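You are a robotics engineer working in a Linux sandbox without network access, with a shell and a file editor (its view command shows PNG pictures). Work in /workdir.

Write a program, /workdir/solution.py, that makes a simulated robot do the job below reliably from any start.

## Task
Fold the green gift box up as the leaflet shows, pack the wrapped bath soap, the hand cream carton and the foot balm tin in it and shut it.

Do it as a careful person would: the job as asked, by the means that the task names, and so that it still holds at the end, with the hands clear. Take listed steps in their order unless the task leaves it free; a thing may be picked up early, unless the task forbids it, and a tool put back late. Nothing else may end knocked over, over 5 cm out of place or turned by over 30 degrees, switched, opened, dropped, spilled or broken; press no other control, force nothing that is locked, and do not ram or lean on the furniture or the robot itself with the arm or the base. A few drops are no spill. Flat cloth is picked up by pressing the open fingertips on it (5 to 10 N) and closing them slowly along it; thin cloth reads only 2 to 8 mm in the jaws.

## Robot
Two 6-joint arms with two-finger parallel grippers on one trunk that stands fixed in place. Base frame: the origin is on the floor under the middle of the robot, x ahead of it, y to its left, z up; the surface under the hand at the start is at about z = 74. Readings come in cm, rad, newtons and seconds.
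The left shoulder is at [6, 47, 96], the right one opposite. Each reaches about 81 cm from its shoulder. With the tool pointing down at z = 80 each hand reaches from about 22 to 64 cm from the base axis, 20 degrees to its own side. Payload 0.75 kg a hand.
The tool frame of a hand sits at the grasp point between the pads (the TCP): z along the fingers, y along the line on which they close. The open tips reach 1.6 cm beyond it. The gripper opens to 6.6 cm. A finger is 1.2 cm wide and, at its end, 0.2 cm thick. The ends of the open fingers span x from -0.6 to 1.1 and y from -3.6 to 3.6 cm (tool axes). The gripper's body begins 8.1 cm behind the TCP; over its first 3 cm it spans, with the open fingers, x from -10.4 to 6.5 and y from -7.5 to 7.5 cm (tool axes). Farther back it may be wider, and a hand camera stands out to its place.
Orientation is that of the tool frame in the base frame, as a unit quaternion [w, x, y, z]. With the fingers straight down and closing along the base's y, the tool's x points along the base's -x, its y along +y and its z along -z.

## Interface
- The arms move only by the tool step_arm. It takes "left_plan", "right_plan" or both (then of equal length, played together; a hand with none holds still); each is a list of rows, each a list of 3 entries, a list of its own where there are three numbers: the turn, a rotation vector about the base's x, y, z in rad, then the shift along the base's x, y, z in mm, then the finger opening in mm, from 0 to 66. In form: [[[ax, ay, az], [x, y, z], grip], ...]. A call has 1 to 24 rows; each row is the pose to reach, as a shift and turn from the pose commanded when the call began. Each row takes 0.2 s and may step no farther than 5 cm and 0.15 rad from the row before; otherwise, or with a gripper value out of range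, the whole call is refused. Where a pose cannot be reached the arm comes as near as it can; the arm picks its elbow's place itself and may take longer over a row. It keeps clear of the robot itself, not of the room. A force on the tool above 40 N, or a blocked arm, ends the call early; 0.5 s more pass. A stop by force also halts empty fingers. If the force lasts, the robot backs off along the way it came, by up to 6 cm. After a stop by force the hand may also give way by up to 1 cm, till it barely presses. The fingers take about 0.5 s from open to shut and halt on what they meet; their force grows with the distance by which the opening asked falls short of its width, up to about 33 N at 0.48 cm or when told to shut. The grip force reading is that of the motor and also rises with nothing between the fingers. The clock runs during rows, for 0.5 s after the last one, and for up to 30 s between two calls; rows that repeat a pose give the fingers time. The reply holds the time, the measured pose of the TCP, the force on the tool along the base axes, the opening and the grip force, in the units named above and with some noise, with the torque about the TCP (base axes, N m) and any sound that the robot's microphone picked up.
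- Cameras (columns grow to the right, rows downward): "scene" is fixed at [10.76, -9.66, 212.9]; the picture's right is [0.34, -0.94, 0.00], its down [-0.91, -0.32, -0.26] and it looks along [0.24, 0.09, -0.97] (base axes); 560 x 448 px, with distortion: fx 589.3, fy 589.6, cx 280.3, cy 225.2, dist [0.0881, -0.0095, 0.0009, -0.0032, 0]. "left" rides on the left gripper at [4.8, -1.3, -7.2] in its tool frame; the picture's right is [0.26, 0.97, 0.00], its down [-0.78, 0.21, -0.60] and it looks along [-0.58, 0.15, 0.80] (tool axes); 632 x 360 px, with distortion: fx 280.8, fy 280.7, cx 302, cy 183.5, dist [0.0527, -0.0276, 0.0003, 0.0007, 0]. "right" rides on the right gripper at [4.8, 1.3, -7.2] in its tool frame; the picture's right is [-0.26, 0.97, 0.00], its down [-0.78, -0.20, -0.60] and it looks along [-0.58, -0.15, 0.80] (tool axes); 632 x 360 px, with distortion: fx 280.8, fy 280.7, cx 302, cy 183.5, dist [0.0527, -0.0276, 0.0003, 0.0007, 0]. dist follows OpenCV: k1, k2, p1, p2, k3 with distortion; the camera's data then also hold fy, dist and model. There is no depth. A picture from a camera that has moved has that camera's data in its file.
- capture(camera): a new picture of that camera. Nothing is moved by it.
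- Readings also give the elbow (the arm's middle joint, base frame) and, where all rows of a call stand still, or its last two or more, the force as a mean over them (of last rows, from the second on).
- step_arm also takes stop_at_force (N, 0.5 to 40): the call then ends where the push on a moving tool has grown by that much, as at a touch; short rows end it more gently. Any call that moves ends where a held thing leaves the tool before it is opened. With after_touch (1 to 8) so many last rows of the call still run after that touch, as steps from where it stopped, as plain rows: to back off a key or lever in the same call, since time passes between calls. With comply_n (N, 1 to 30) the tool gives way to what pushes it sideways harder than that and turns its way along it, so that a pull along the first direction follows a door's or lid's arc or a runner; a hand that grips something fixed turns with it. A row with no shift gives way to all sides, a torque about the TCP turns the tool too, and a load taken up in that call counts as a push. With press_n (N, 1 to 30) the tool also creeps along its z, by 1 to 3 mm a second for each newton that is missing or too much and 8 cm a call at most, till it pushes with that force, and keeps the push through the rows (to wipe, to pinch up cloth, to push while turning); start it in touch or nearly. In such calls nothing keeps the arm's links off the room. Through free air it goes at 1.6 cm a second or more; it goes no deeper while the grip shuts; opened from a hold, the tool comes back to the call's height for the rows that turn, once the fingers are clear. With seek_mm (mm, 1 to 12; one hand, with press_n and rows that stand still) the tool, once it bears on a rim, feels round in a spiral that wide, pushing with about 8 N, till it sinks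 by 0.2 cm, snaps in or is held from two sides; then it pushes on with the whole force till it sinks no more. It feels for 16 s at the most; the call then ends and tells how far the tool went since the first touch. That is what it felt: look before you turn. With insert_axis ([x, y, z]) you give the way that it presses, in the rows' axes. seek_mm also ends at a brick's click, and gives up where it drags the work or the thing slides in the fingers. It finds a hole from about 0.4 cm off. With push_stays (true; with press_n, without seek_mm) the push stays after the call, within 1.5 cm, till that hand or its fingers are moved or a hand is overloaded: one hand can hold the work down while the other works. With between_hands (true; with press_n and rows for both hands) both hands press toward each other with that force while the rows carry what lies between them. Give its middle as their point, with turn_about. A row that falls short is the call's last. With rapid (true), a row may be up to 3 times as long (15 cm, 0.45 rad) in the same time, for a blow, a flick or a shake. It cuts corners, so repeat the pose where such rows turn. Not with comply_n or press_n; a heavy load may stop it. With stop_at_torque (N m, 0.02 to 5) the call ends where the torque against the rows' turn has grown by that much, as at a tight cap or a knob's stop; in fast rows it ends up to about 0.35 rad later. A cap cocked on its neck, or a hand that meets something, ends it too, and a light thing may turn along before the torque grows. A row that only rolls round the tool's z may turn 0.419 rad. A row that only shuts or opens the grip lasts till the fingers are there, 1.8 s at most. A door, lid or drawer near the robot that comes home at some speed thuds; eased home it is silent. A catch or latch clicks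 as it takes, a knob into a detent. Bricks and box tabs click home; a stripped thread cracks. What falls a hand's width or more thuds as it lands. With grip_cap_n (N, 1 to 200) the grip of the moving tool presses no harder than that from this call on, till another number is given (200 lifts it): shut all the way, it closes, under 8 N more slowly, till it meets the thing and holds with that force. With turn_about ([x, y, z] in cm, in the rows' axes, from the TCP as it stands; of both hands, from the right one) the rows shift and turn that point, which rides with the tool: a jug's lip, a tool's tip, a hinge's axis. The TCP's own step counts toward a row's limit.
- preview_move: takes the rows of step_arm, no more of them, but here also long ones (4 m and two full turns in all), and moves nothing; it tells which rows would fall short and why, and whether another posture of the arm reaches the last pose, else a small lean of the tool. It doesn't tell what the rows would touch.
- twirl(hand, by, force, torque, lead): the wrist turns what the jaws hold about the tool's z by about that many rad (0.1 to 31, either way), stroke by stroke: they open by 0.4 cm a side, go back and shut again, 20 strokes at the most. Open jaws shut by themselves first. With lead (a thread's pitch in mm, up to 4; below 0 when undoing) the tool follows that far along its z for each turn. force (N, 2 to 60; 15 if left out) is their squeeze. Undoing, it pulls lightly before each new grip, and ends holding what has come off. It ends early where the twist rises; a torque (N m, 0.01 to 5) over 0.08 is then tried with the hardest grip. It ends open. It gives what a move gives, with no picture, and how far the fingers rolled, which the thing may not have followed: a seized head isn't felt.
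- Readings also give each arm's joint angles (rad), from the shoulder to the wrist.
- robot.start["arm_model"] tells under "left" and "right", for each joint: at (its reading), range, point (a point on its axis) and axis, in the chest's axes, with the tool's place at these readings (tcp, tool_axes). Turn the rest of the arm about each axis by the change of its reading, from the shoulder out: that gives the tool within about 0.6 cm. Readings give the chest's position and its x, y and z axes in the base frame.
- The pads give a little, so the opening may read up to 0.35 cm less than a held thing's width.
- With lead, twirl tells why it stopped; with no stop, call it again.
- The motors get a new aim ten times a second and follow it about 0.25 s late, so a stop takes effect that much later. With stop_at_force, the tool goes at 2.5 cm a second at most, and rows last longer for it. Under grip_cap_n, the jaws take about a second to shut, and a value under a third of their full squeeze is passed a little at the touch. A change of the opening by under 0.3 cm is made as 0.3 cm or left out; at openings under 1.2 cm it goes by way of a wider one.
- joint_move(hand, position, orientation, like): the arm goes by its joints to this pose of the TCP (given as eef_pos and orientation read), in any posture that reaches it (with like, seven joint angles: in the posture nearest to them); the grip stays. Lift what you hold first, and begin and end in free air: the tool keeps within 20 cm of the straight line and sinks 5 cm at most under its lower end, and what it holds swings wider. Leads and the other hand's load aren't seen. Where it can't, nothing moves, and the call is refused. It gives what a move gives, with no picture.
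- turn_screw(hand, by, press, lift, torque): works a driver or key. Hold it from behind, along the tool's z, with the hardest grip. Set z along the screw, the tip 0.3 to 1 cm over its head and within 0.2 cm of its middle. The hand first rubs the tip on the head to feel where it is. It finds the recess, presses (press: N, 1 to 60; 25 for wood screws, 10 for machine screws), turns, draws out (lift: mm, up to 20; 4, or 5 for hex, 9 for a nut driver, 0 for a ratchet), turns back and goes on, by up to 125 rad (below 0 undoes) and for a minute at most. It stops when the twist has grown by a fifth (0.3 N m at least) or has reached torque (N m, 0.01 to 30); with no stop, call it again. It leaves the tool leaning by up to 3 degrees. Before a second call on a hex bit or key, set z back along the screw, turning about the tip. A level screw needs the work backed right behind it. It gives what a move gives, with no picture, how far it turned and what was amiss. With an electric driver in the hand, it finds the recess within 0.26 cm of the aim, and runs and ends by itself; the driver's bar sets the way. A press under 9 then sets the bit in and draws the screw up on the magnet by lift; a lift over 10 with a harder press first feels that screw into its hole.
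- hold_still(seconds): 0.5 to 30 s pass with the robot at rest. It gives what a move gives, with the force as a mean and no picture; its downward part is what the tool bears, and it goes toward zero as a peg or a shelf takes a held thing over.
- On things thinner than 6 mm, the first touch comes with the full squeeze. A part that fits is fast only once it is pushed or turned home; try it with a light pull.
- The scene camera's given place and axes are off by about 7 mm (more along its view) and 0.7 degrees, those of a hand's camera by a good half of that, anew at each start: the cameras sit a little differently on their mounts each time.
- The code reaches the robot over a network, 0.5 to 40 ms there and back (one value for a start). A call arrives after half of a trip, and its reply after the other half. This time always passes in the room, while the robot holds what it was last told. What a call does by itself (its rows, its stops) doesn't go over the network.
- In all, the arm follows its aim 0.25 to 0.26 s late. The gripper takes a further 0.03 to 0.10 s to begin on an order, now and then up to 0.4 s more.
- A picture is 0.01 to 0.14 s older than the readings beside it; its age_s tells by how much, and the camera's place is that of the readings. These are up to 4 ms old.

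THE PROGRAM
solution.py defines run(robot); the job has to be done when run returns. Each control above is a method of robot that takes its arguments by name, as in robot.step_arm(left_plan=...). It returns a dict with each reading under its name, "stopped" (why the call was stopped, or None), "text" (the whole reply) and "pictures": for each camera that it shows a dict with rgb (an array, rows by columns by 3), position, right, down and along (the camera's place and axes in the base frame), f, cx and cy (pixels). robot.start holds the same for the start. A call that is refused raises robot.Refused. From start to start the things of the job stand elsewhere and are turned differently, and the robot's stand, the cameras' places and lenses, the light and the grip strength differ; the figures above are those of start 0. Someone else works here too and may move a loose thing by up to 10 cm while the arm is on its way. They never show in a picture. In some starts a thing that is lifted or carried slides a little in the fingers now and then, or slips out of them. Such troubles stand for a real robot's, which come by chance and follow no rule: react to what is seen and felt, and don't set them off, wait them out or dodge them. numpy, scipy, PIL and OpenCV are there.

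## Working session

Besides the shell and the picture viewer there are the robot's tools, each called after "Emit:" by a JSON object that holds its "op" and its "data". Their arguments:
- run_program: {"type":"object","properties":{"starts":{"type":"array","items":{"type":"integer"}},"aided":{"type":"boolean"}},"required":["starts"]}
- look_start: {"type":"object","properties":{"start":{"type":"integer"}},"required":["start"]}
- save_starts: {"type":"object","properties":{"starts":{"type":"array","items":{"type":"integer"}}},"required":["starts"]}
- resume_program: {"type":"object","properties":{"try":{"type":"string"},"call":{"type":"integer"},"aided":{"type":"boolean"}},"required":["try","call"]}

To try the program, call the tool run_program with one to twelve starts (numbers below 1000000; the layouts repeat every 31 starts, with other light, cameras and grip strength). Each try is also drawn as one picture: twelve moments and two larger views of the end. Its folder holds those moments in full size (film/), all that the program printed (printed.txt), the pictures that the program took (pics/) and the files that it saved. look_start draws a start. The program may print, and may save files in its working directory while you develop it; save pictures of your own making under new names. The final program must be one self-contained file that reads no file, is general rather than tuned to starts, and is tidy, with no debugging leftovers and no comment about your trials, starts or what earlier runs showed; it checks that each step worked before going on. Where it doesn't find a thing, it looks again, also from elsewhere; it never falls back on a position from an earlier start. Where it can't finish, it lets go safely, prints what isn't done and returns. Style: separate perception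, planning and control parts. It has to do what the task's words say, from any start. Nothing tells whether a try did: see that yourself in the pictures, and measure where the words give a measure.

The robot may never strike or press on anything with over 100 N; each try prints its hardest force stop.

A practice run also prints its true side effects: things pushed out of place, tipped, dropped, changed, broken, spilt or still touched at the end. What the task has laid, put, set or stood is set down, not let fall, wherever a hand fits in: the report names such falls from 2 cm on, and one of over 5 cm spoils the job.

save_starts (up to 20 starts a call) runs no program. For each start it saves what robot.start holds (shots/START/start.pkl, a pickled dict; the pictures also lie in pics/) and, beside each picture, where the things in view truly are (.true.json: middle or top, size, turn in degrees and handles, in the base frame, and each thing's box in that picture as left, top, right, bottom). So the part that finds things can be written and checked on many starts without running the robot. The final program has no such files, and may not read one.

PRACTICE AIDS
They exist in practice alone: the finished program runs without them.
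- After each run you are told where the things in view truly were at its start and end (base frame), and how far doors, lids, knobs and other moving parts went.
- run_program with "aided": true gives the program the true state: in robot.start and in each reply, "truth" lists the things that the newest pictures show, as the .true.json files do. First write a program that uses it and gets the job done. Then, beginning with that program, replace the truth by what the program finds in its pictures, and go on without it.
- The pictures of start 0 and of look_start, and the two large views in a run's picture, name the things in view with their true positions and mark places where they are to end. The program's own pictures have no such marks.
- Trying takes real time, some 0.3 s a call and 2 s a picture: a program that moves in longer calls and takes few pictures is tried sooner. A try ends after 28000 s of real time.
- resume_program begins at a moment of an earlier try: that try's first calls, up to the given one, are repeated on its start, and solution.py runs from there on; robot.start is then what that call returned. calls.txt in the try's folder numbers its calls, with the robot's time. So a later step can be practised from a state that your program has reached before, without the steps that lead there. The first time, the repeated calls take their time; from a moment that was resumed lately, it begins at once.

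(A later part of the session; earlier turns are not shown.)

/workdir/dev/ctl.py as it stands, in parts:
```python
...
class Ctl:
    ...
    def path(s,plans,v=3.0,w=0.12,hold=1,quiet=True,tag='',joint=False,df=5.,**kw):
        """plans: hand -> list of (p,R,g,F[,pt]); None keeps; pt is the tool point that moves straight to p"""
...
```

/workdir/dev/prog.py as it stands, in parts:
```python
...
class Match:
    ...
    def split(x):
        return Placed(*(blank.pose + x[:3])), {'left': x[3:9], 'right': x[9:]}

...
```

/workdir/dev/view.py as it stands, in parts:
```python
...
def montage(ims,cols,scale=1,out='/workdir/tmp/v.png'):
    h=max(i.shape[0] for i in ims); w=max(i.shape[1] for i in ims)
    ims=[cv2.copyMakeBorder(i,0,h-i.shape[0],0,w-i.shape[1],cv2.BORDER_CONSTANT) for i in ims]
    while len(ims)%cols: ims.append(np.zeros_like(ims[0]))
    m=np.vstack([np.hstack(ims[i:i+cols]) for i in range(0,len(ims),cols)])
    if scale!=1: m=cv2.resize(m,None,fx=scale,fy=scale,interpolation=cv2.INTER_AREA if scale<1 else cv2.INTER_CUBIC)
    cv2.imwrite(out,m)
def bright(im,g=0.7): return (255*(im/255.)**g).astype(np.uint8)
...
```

```bash
cd /workdir && cat src/a_head.py src/e_control.py
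```

```text
"""Fold the green gift box, pack the three goods in it and shut it.

The parts, in order: geometry, models (arms, box, goods), perception, planning,
control, skills and the job.  Lengths are in cm, angles in degrees, joint angles
and rotation vectors in rad, finger openings in mm and forces in N.

The box's own axes: the origin is under the middle of its floor, +y points to the
lid, -y to the front wall, z up.  A hinge reads 0 when flat and 90 when folded.
"""
import itertools
import re
from collections import namedtuple

import cv2
import numpy as np
from scipy.ndimage import binary_opening, binary_propagation, gaussian_filter, label, map_coordinates
from scipy.optimize import least_squares
from scipy.spatial import cKDTree
from scipy.spatial.transform import Rotation


class Trouble(Exception):
    """A step could not be done."""


class Setback(Trouble):
    """A step went wrong, but may be tried again."""


class Cramped(Setback):
    """The hands have no room for a step where the box now stands."""


# ---------------------------------------------------------------- geometry

X, Y, UP = np.eye(3)
ZERO = np.zeros(3)
FLAT = np.array([1., 1., 0.])
DOWN = np.diag([-1., 1., -1.])
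TABLE = 74.


def sin(deg):
    return np.sin(np.radians(deg))


def cos(deg):
    return np.cos(np.radians(deg))


def norm(v):
    return np.linalg.norm(v, axis=-1)


def unit(v):
    return np.asarray(v, float) / norm(v)


def wrap(deg, period=360):
    return (deg + period / 2) % period - period / 2


def spin(axis, rad):
    """Rotation matrix (or a stack of them) about a unit axis."""
    x, y, z = axis
    cross = np.array([[0, -z, y], [z, 0, -x], [-y, x, 0]])
    rad = np.asarray(rad, float)[..., None, None]
    return np.eye(3) + np.sin(rad) * cross + (1 - np.cos(rad)) * (cross @ cross)


def turn(axis, deg):
    return spin(axis, np.radians(deg))


def from_rotvec(w):
    return spin(w / (norm(w) + 1e-12), norm(w))


def to_rotvec(R):
    return Rotation.from_matrix(R).as_rotvec()


def lean(towards, deg):
    """The direction that points down and by `deg` towards a level direction."""
    return unit(towards) * sin(deg) - UP * cos(deg)


def tool_axes(fingers, closing):
    """The tool frame with its fingers and its closing line along these directions."""
    z = unit(fingers)
    y = unit(closing - z * (closing @ z))
    return np.c_[np.cross(y, z), y, z]


# ---------------------------------------------------------------- control

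FRICTION = np.radians([0.2, 0.72, 0.35, 0.05, 0.1, 0.15])
STIFFNESS = np.array([90, 286, 215, 60, 90, 15.])


class Arm:
    """One arm: its readings, its known errors and what it was last told.

    `goal` is where the tool is meant to be and how hard it pushes there.  `command` is the
    pose that the robot is asked for to that end, with sag, friction and push allowed for.
    """

    def __init__(self, hand, reading):
        self.hand = hand
        self.offsets, self.trim, self.lag, self.heading = np.zeros((4, 6))
        self.read(reading)
        self.goal = Way(*self.pose(), 66, ZERO)
        position, axes = camera_pose(reading['pictures'][hand])
        self.from_camera = (self.goal.p - position) @ axes, axes.T @ self.goal.R
        self.command = forward(hand, self.q + SAG)

    def read(self, reading):
        R = Rotation.from_quat(np.roll(reading[f'{self.hand}_orientation'], -1)).as_matrix()
        self.q = inverse(self.hand, np.array(reading[f'{self.hand}_eef_pos']), R)
        self.gap, self.squeeze = 10 * reading[f'{self.hand}_finger_gap'], reading[f'{self.hand}_grasp_force']

    def read_picture(self, picture):
        position, axes = camera_pose(picture)
        self.q = inverse(self.hand, position + axes @ self.from_camera[0], axes @ self.from_camera[1])

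    def pose(self):
        return forward(self.hand, self.q + self.offsets + self.trim)

    def at(self, point):
        p, R = self.pose()
        return p + R @ point

    def balls(self):
        return arm_balls(self.hand, *self.pose(), self.gap)

    def correct(self, offsets, trim):
        """Take on new errors without moving."""
        q = inverse(self.hand, self.goal.p, self.goal.R) + offsets + trim - self.offsets - self.trim
        self.goal = Way(*forward(self.hand, q), self.goal.gap, self.goal.force)
        self.offsets, self.trim = offsets, trim

    def trim_by(self, error):
        """Allow for a small shift and turn of the tool that its camera has shown."""
        J, scale = jacobian(self.hand, self.q) / doubt(0.05, 0.1)[:, None], np.radians(1.5)
        trim = np.linalg.solve(J.T @ J + np.eye(6) / scale ** 2, J.T @ (error / doubt(0.05, 0.1)))
        self.correct(self.offsets, self.trim + trim)

    def wound(self, way):
        """The joint angles for a waypoint, and how far the push winds the soft joints up."""
        q = inverse(self.hand, way.p, way.R)
        if not way.force.any():
            return q, np.zeros(6)
        return q, way.force @ jacobian(self.hand, q, TIPS)[:3] / 100 / STIFFNESS

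    def commands(self, rows):
        before, poses = sum(self.wound(self.goal)), []
        for row in rows:
            q, wind = self.wound(row)
            if norm(forward(self.hand, q)[0] - row.p) > 0.5 or np.abs(q + wind - before).max() > 1:
                raise Setback(f'the {self.hand} hand cannot reach {row.p.round(1)}')
            moving = np.clip(self.heading + (q + wind - before) / 0.002, -1, 1)
            self.heading = np.where(np.abs(wind) > 0.7 * FRICTION, np.sign(wind), moving)
            before = q + wind
            asked = before - self.offsets - self.trim + SAG + self.lag + FRICTION * self.heading
            poses.append(forward(self.hand, np.minimum(asked, JOINT_HIGH - 0.005)))
        return poses


class Hands:
    """Drives both arms along waypoints."""

    def __init__(self, robot):
        self.robot, self.clicks = robot, 0
        self.arms = {hand: Arm(hand, robot.start) for hand in HANDS}

    def __getitem__(self, hand):
        return self.arms[hand]

    def call(self, tool, **arguments):
        try:
            reply = getattr(self.robot, tool)(**arguments)
        except self.robot.Refused as refusal:
            raise Setback(f'{tool} was refused: {refusal}') from refusal
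        for arm in self.arms.values():
            arm.read(reply)
        self.clicks += ' '.join(re.findall('heard:.*', reply['text'])).count('click')
        return reply

    def capture(self, camera):
        picture = self.robot.capture(camera=camera)['pictures'][camera]
        if camera in HANDS:
            self[camera].read_picture(picture)
        return picture

    def follow(self, plans, speed=3., turn_rate=0.12, force_rate=5., hold=1, by_joints=False, **options):
        """Play a list of waypoints for each hand in `plans`, at so many cm, rad and N a row."""
        rows, last = {hand: [] for hand in plans}, {hand: self[hand].goal for hand in plans}
        for ways in zip(*plans.values()):
            legs = {hand: Leg(hand, last[hand], way, by_joints) for hand, way in zip(plans, ways)}
            count = max(leg.rows(speed, turn_rate, force_rate) for leg in legs.values())
            for hand, leg in legs.items():
                rows[hand] += [leg.at((i + 1) / count) for i in range(count)]
                last[hand] = rows[hand][-1]
        queue = {}
        for hand in plans:
            rows[hand] += [last[hand]] * hold
            if by_joints:
                self[hand].lag = np.zeros(6)
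            queue[hand] = list(zip(rows[hand], self[hand].commands(rows[hand])))
        self.play(queue, options)

    def play(self, queue, options):
        """Send rows until all are done.  A card that slips from the fingers only interrupts them."""
        slips = 0
        while any(queue.values()):
            self.shorten_steps(queue)
            plans = {f'{hand}_plan': [[to_rotvec(R @ self[hand].command[1].T).tolist(),
                                       (10 * (p - self[hand].command[0])).tolist(),
                                       float(np.clip(row.gap, 0, 66))] for row, (p, R) in rows[:24]]
                     for hand, rows in queue.items()}
            reply = self.call('step_arm', **plans, **options)
            stop = re.search(r'in row (\d+)', reply['stopped'] or '')
            short = re.search(r'out of reach.*?row (\d+)', reply['text'])
            done = int(stop.group(1)) - 1 if stop else int(short.group(1)) if short else 24
            for hand, rows in queue.items():
                if done:
                    self[hand].goal, self[hand].command = rows[:done][-1]
                del rows[:done]
            if reply['stopped']:
                slips, left = slips + 1, max(map(len, queue.values()))
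                slipped = 'held thing left' in reply['text'] and slips < 7
                for hand, arm in self.arms.items():
                    if not slipped:
                        arm.goal, arm.lag = Way(*arm.pose(), arm.goal.gap, ZERO), np.zeros(6)
                    elif hand not in queue and arm.goal.force.any():
                        queue[hand] = [(arm.goal, arm.command)] * left
                    arm.command = forward(hand, arm.q + SAG)
                if not slipped:
                    raise Setback(f'a move was stopped: {reply["stopped"]}')
            elif short:
                raise Setback('a pose was out of reach')

    def shorten_steps(self, queue):
        """Halve steps that are longer than a row may be."""
        i = 0
        while i < max(map(len, queue.values())):
            steps = {hand: (rows[i - 1][1] if i else self[hand].command, rows[i][1]) for hand, rows in queue.items()}
            if all(norm(b[0] - a[0]) < 4.9 and norm(to_rotvec(b[1] @ a[1].T)) < 0.147 for a, b in steps.values()):
                i += 1
                continue
            for hand, (a, b) in steps.items():
                halfway = ((a[0] + b[0]) / 2, from_rotvec(to_rotvec(b[1] @ a[1].T) / 2) @ a[1])
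                queue[hand].insert(i, (queue[hand][i][0], halfway))

    def go(self, hand, *ways, **options):
        self.follow({hand: ways}, **options)

    def take_bearings(self, hand):
        """In free air, see that the arm is about at its goal; if not, reckon its command anew."""
        arm = self[hand]
        if norm(arm.pose()[0] - arm.goal.p) > 1.2:
            arm.command = forward(hand, arm.q + SAG + arm.lag + FRICTION * arm.heading)
            self.go(hand, Way())

    def settle(self, hand):
        """In free air, take out what the arm falls short of its goal."""
        arm = self[hand]
        for _ in range(3):
            if norm(arm.pose()[0] - arm.goal.p) < 0.12:
                return
            short = inverse(hand, arm.goal.p, arm.goal.R) - arm.offsets - arm.trim - arm.q
            arm.lag = np.clip(arm.lag + short, -0.03, 0.03)
            arm.heading = np.where(np.abs(short) > 0.0015, np.sign(short), arm.heading)
            self.go(hand, Way())

    def touch(self, hand, way, **options):
        """Come down lightly on what is expected at a waypoint; returns where it was met."""
        self.go(hand, way.shifted(1.2 * UP)._replace(force=ZERO), **options)
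        self.settle(hand)
        self.go(hand, way, way._replace(force=-6 * UP), speed=0.6)
        return self[hand].at(way.point)

    def unhook(self, hand):
        """Right a slanting hand a little on the fingertips that it presses with, for they may have caught in card."""
        arm = self[hand]
        R = turn(unit(np.cross(UP, arm.goal.R[:, 2])), 14) @ arm.goal.R
        self.go(hand, Way(arm.at(TIPS), R, force=-6 * UP, point=TIPS), turn_rate=0.06)

    def lift_off(self, hand, by, gap=None):
        """Stop pushing and draw back."""
        self.go(hand, Way(gap=gap, force=ZERO), Way(self[hand].pose()[0] + by), force_rate=8, hold=0)
```

```bash
cd /workdir && cat src/f_skills.py
```

```text
# ---------------------------------------------------------------- skills

class Worker:
    """Looking, getting about, and moving the box and the goods."""

    def __init__(self, robot):
        self.hands, self.eyes, self.room = Hands(robot), Eyes(robot.start['pictures']), Room()
        self.held, self.views, self.loose, self.creased, self.packed = None, [], {}, set(), set()

    @property
    def box(self):
        return self.room.box

    def view(self, camera, picture=None, leaflet=False):
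        picture = picture or self.hands.capture(camera)
        if camera == 'scene':
            view = self.eyes.scene_view(picture)
        else:
            arm = self.hands[camera]
            arm.correct(arm.offsets, np.zeros(6))
            view = self.eyes.hand_view(camera, picture, arm.q + arm.offsets, arm.gap)
        if self.room.leaflet and not leaflet:
            view.hide(self.room.leaflet)
        return view

    def look(self, *hands, hinges=None, drift=0.8):
        """Find the box and some of its hinges anew; returns how far it was from where it was thought.

        The pictures are kept in `views`, with the cameras' places fitted to the box.
        """
        self.views = views = [self.view(camera) for camera in ('scene', *hands)]
        before, free = self.box, [view.free.copy() for view in views]
        self.loosen(hinges or {})
        goods = [packed_places(before, name)[0].bulk() for name in self.packed]
        if self.held:
            p, R = self.hands[self.held.hand].pose()
            goods.append(p + self.held.bulk @ R.T)
        for view in views:
            view.hide(Pieces(goods), view.green < 0.05)
        box, wrong = track_box(views, before, hinges or {}, drift)
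        if wrong > 0.05:
            found = search_box(views[:1], box, before.pose[2] + np.arange(-45, 46, 5))
            start = found if track_box(views, found, hinges or {}, 2)[1] < wrong else before
            box, wrong = track_box(views, start, hinges or {}, 2 if start is found else drift)
        if wrong > 0.25:
            raise Setback('the box does not look as it should')
        self.room.box = box
        for view, pixels in zip(views, free):
            view.free = pixels
        for hand, view in zip(hands, views[1:]):
            self.hands[hand].trim_by(view.error)
        return norm(box.at(0, 10) - before.at(0, 10)) + 0.15 * abs(box.pose[2] - before.pose[2])

    def loosen(self, hinges):
        """Note ranges in which hinges may be found if the present step goes wrong."""
        for name, span in hinges.items():
            span = (*span, *self.loose.get(name, ()))
            self.loose[name] = (min(span), max(span))

    def look_over(self):
        """Find the box anew, and from above how its loose panels now stand."""
        self.look(hinges=self.loose, drift=2)
        if self.loose:
            spot = np.mean([self.box.on(name, PANELS[name].crease) for name in self.loose], axis=0)
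            hand = 'left' if self.box.to_local(spot)[1] > 0 else 'right'
            self.travel(hand, lookouts(self.room, hand, spot)[1])
            self.look(hand, hinges=self.loose)

    def spot_goods(self, views, names, near=None):
        """Note where these goods are seen, near their last places or a point; returns the names of the others."""
        def allowed(point):
            return (self.room.table.inside(point) > -6 and self.room.leaflet.distance(point) > 0
                    and (norm(point - MIDDLE) < 52 if around is None else norm(point - around) < 14))

        for view in views:
            view.hide(outsides(self.box, view.position, *PANELS), view.green > 0.05)
        missing = []
        for name in names:
            around = self.room.goods[name].origin if name in self.room.goods else near
            good = next(filter(None, (find_good(view, name, allowed) for view in views)), None)
            if good:
                self.room.goods[name] = good
            else:
                missing.append(name)
        return missing

    def seek_goods(self, names):
        """Look for goods with the scene camera, and if need be from several places with the hands."""
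        missing = self.spot_goods([self.view('scene')], names)
        for hand, x, y in (('right', 38, -28), ('right', 26, -24), ('right', 52, -24), ('right', 40, -6),
                           ('right', 36, -44), ('left', 36, 6), ('left', 36, 26)):
            if not missing:
                return
            self.travel(hand, lookouts(self.room, hand, np.array([x, y, TABLE]))[0])
            missing = self.spot_goods([self.view(hand), self.view('scene')], missing)
        if missing:
            raise Trouble(f'the {missing[0]} is nowhere to be seen')

    def travel(self, hand, way, load=None, hold=1):
        """Go through free air to a waypoint, sending the other hand off if it is in the way."""
        other = self.hands[OTHER[hand]]
        route, spare = self.room.route(hand, self.hands[hand].goal, way, other.balls(), load)
        if spare < -0.5 and not other.goal.force.any() and way is not PARKING[hand] and not self.parked(other.hand):
            self.park(other.hand)
            route, spare = self.room.route(hand, self.hands[hand].goal, way, other.balls(), load)
        if spare < -2.5:
            raise Setback(f'the {hand} hand has no clear way')
        self.hands.go(hand, *route, speed=4.5, turn_rate=0.135, by_joints=True, hold=hold)
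        self.hands.take_bearings(hand)

    def parked(self, hand):
        return norm(self.hands[hand].goal.p - PARKING[hand].p) < 4

    def unpin(self, hand):
        if self.hands[hand].goal.force.any():
            self.hands.lift_off(hand, 9 * UP)

    def park(self, *hands):
        for hand in hands:
            self.unpin(hand)
            if not self.parked(hand):
                self.travel(hand, PARKING[hand])

    def choose(self, plans, beside=None):
        plan = self.room.best(plans, beside)
        if plan is None:
            raise Cramped('no hand can get at the box there')
        return plan

    def approach(self, plan, hover, hinges=None):
        """Go to `hover(plan)` and look, till the box is where the plan has it; returns the plan as it then is."""
        for _ in range(3):
            self.travel(plan.hand, hover(plan))
            moved = self.look(plan.hand, hinges=hinges)
            plan = plan.again(self.box)
            if moved < 2:
                return plan
            if self.room.rate(plan) < 0:
                break
        raise Setback('the box has been moved')

    def pin(self, plan, spots):
        """Have the other hand hold the box down, clear of a plan's hand."""
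        hand = OTHER[plan.hand]
        arm = self.hands[hand]
        if arm.goal.force.any() and apart(plan.balls(), arm.balls()).min() > 3:
            return
        self.unpin(hand)
        pins = [pin for spot in spots for pin in Pin.options(self.box, hand, spot)]
        pin = self.choose([pin for pin in pins if self.room.rate(pin) > 0 and pin.spares_box()], plan)
        pin = self.approach(pin, lambda pin: pin.keys[0])
        tip = self.hands.touch(hand, pin.way)
        if abs(tip[2] - pin.way.p[2]) > 0.8:
            raise Setback('the finger did not come down on the box')
        self.hands.go(hand, Way(tip, force=-22 * UP, point=TIPS))

    def make_ready(self, works):
        """Bring the box to where the first of the works can be done, and the goods out of its way."""
        self.station(works)
        plans = [self.choose(kind.options(self.box, *given)) for kind, *given in works[0]]
        if not self.clear_goods([plan.balls() for plan in plans]):
            raise Cramped('the goods cannot be put out of the way')

    def station(self, works):
        """Move the box if the first of the works is hard to do there, to a place that also suits the next ones."""
        room = self.room
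        for _ in range(8):
            ease = room.rate_work(works[0], self.box.pose[None])[0] * room.roomy(self.box.pose)
            if ease > room.ENOUGH:
                break
            targets = room.stations(works, max(self.box.angles['left side'], self.box.angles['right side']) > 70)
            if not targets or ease > max(0, room.rate_work(works[0], targets[0][None])[0] - 0.5):
                break
            self.park(*HANDS)
            self.move_box(*room.first_haul(targets))

    def move_box(self, plan, poses):
        hand, sweep = plan.hand, [self.box.moved(pose) for pose in poses[::2]]
        swept = [balls for box in sweep for balls in ((box.cloud()[::2], 1.), plan.again(box).balls())]
        if not self.clear_goods(swept):
            return self.room.cramped.append(poses[-1])
        plan = self.approach(plan, lambda plan: plan.keys[0])
        poses = np.linspace(self.box.pose, poses[-1], 7)
        if isinstance(plan, Drag):
            self.slide(hand, plan.way, np.r_[poses[-1, :2] - poses[0, :2], 0])
        else:
            self.pinch(hand, plan.way)
            ways = [plan.again(self.box.moved(pose)).way._replace(gap=0) for pose in poses]
            self.hands.go(hand, *[way.shifted(0.3 * UP) for way in ways], ways[-1], speed=1.5, turn_rate=0.06)
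            self.hands.go(hand, Way(gap=30), ways[-1].shifted(8 * UP)._replace(gap=30))
        self.room.box = self.box.moved(poses[-1])
        self.look(hand, drift=2)

    def slide(self, hand, way, shift):
        """Press the fingertips on something and draw it along the table."""
        tip = self.hands.touch(hand, way)
        self.hands.go(hand, Way(tip, force=-11 * UP, point=TIPS), Way(),
                      Way(tip + shift, force=4 * unit(shift) - 11 * UP, point=TIPS), speed=1.1)
        self.hands.lift_off(hand, 8 * UP)

    def pinch(self, hand, way, force=200):
        """Come down over an edge of card and shut the fingers on it."""
        self.hands.go(hand, way.shifted(-3.5 * way.R[:, 2]), way, speed=2)
        self.hands.settle(hand)
        self.hands.go(hand, Way(gap=0), hold=2 if force > 30 else 5, grip_cap_n=force)
        if not 1.2 < self.hands[hand].gap < 6:
            raise Setback('the fingers did not take the card')

    def clear_goods(self, keep_off):
        """Put aside the goods that lie too near some sets of balls; returns whether there was room for that."""
        names = [name for name in GOOD_SIZES if name not in self.packed]
        if names:
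            self.spot_goods([self.view('scene')], names)
        for name in names:
            if name not in self.room.goods:
                self.seek_goods([name])
            good = self.room.goods[name]
            if min(clear_of(balls, good.cloud()).min() for balls in keep_off) < 2:
                self.park('left')
                places = self.room.waiting_places(good, keep_off)
                if not places:
                    return False
                self.move_good(name, lambda: places)
        return True

    def move_good(self, name, targets, into_box=False):
        """Bring a good to one of `targets()` and see that it is there."""
        for _ in range(6):
            plan = self.take(name, targets, into_box)
            if plan and self.put(plan, targets if into_box else None):
                return
        raise Trouble(f'the {name} could not be moved')

    def take(self, name, targets, into_box):
        """Pick a good up; returns the plan for the rest, or None if that is to be tried again."""
        if name not in self.room.goods:
            self.seek_goods([name])
        good = self.room.goods[name]
        plan = self.room.transfer(good, targets(), into_box)
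        if plan is None:
            places = self.room.waiting_places(good, [])
            if into_box and self.room.transfer(good, places):
                self.move_good(name, lambda: places)
            else:
                self.pull_nearer(good)
            return None
        hand, arm = plan.hand, self.hands[plan.hand]
        self.travel(hand, plan.lookout)
        del self.room.goods[name]
        if self.spot_goods([self.view(hand), self.view('scene')], [name], good.origin):
            return None
        seen = plan.again(self.room.goods[name], plan.target)
        if norm(seen.good.origin - good.origin) > 2.5 or abs(seen.good.pose[2] - plan.good.pose[2]) > 15:
            return None
        plan = seen
        self.hands.go(hand, plan.pick.shifted(3 * UP))
        self.hands.settle(hand)
        self.hands.go(hand, plan.pick, speed=1)
        if arm.at(TIPS)[2] < plan.pick.p[2] + 0.8:
            self.hands.go(hand, Way(gap=10 * good.width - 14), hold=5, grip_cap_n=15)
        if not self.grips(hand):
            self.hands.go(hand, plan.pick, plan.lookout)
            return None
        self.held = plan
        del self.room.goods[name]
        self.hands.go(hand, plan.pick.shifted(8.5 * UP)._replace(gap=None), hold=0)
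        return plan

    def grips(self, hand):
        arm = self.hands[hand]
        return arm.squeeze > 4 and arm.gap > arm.goal.gap + 2

    def put(self, plan, targets):
        """Set the held good down; returns whether it is then seen in its place."""
        hand, name = plan.hand, plan.good.name
        gap = self.hands[hand].goal.gap
        if self.grips(hand):
            self.travel(hand, plan.entry.shifted(8.5 * UP)._replace(gap=gap), plan.load)
        if targets and self.grips(hand):
            self.look(hand)
            plan = plan.again(plan.good, targets()[0])
            self.hands.go(hand, plan.entry.shifted(7 * UP)._replace(gap=gap))
            self.hands.settle(hand)
            self.hands.go(hand, plan.entry.shifted(3.2 * UP)._replace(gap=gap))
        if not self.grips(hand):
            self.held = None
            self.hands.go(hand, Way(self.hands[hand].goal.p + 3 * UP, gap=plan.place.gap))
            return False
        self.hands.settle(hand)
        self.set_down(hand, plan.entry, plan.place)
        self.hands.go(hand, plan.place.shifted(7 * UP), plan.review.shifted(0.05 * plan.style[2] * UP))
        if self.spot_goods([self.view(hand)], [name], plan.target.origin):
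            self.park(hand)
            self.seek_goods([name])
        return norm(self.room.goods[name].origin - plan.target.origin) < (2.3 if targets else 3)

    def set_down(self, hand, entry, way):
        shut = way._replace(gap=None)
        self.hands.go(hand, entry.shifted(UP)._replace(gap=None), speed=1.5)
        self.hands.go(hand, shut.shifted(0.8 * UP), shut, shut._replace(force=-4 * UP), speed=0.5)
        self.hands.go(hand, Way(self.hands[hand].pose()[0], gap=way.gap, force=ZERO), hold=2)
        self.held = None

    def pull_nearer(self, good):
        """Slide a good that no hand can take, with the shut fingers on its top."""
        hand, start, end = self.room.pull(good)
        self.travel(hand, start.shifted(8 * UP)._replace(gap=66), hold=3)
        self.spot_goods([self.view(hand)], [good.name], good.origin)
        moved = self.room.goods.pop(good.name).origin - good.origin
        if norm(moved) < 2.5:
            self.hands.go(hand, Way(gap=0), hold=3)
            self.slide(hand, start.shifted(moved - 0.4 * unit(end.p - start.p)), end.p - start.p)
        self.park(hand)

    def recover(self):
        """After a setback: put down what is held, let go and draw both hands back."""
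        if self.held:
            hand, arm = self.held.hand, self.hands[self.held.hand]
            if self.grips(hand):
                self.travel(hand, self.held.pick.shifted(8.5 * UP)._replace(gap=arm.goal.gap), self.held.load)
                self.set_down(hand, self.held.pick, self.held.pick)
            self.held = None
        for hand in HANDS:
            arm = self.hands[hand]
            if not self.parked(hand):
                p, R = arm.pose()
                wider = min(16, 66 - arm.gap) if arm.gap > 1 else 0
                self.hands.go(hand, Way(p + (0.1 + wider / 20 * abs(R[2, 1])) * UP, force=ZERO))
                self.hands.go(hand, Way(gap=arm.gap + wider), grip_cap_n=200)
                back = arm.goal.shifted(3 * UP - 5 * arm.goal.R[:, 2])
                if self.room.ease(hand, back.p, back.R, back.gap) > -1:
                    self.hands.go(hand, back, speed=2, hold=0)
        self.park(*HANDS)
```

```bash
cd /workdir && ls runs/150_start441/pics | grep png | tail -32 | tr '\n' ' '; ls runs/150_start441 runs/150_start441/film; cat dev/view.py | head -30
```

```text
258_scene.png 260_scene.png 261_right.png 262_scene.png 265_scene.png 266_right.png 275_scene.png 276_right.png 288_scene.png 289_scene.png 291_scene.png 292_right.png 294_scene.png 296_right.png 297_scene.png 305_right.png 306_scene.png 307_scene.png 309_right.png 310_scene.png 312_right.png 313_scene.png 315_right.png 316_scene.png 318_right.png 319_scene.png 321_right.png 322_scene.png 324_left.png 325_scene.png 327_left.png 328_scene.png runs/150_start441:
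calls.txt
film
film.png
pics
printed.txt
solution.py

runs/150_start441/film:
00_0s.png
01_61s.png
02_98s.png
03_174s.png
04_252s.png
05_344s.png
06_378s.png
07_422s.png
08_468s.png
09_486s.png
10_493s.png
11_507s.png
import sys,pickle,cv2,numpy as np,glob
def load(run):
    d=sorted(glob.glob(f'/workdir/runs/{int(run):03d}_*'))[0]; return pickle.load(open(d+'/log.pkl','rb'))
def montage(ims,cols,scale=1,out='/workdir/tmp/v.png'):
    h=max(i.shape[0] for i in ims); w=max(i.shape[1] for i in ims)
    ims=[cv2.copyMakeBorder(i,0,h-i.shape[0],0,w-i.shape[1],cv2.BORDER_CONSTANT) for i in ims]
    while len(ims)%cols: ims.append(np.zeros_like(ims[0]))
    m=np.vstack([np.hstack(ims[i:i+cols]) for i in range(0,len(ims),cols)])
    if scale!=1: m=cv2.resize(m,None,fx=scale,fy=scale,interpolation=cv2.INTER_AREA if scale<1 else cv2.INTER_CUBIC)
    cv2.imwrite(out,m)
def bright(im,g=0.7): return (255*(im/255.)**g).astype(np.uint8)
if __name__=='__main__':
    L=load(sys.argv[1]); sel=eval(sys.argv[2]) if len(sys.argv)>2 else None
    cols=int(sys.argv[3]) if len(sys.argv)>3 else 3; sc=float(sys.argv[4]) if len(sys.argv)>4 else 1
    ims=[]
    for i,e in enumerate(L):
        if sel is not None and i not in sel: continue
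        im=e['pic']['rgb'][:,:,::-1]
        if e['cam']!='scene': im=im[::-1,::-1]
        im=bright(im.copy()); cv2.putText(im,f"{i} #{e['n']} {e['cam']} {e['tag']}",(4,18),0,0.6,(0,255,255),2); ims.append(im)
    montage(ims,cols,sc)
```

```bash
cd /workdir && cat > dev/pics.py <<'E'
import sys,glob,cv2,os; sys.path.insert(0,'/workdir/dev')
from view import montage,bright
d=glob.glob(f'/workdir/runs/{sys.argv[1]}')[0]; lo,hi=int(sys.argv[2]),int(sys.argv[3]); ims=[]
for f in sorted(glob.glob(d+'/pics/*.png')):
    n=os.path.basename(f)[:-4]
    if lo<=int(n.split('_')[0])<=hi:
        im=cv2.imread(f); im=im[60:420] if 'scene' in n else im[::-1,::-1]
        im=bright(im.copy()); cv2.putText(im,n,(4,22),0,0.8,(0,255,255),2); ims.append(im)
montage(ims,int(sys.argv[4]) if len(sys.argv)>4 else 4,float(sys.argv[5]) if len(sys.argv)>5 else 0.55)
E
python3 dev/pics.py 150_start441 242 297; cat runs/150_start441/pics/276_right.json | head -c 600
```

```text
{"position": [26.79, -10.17, 91.74], "right": [0.9981, -0.0558, -0.0286], "down": [-0.0275, -0.8, 0.5993], "along": [-0.0563, -0.5974, -0.8001], "f": 280.8, "cx": 302.0, "cy": 183.5, "fy": 280.7, "dist": [0.0527, -0.0276, 0.0003, 0.0007, 0], "model": "radial", "age_s": 0.026}
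```

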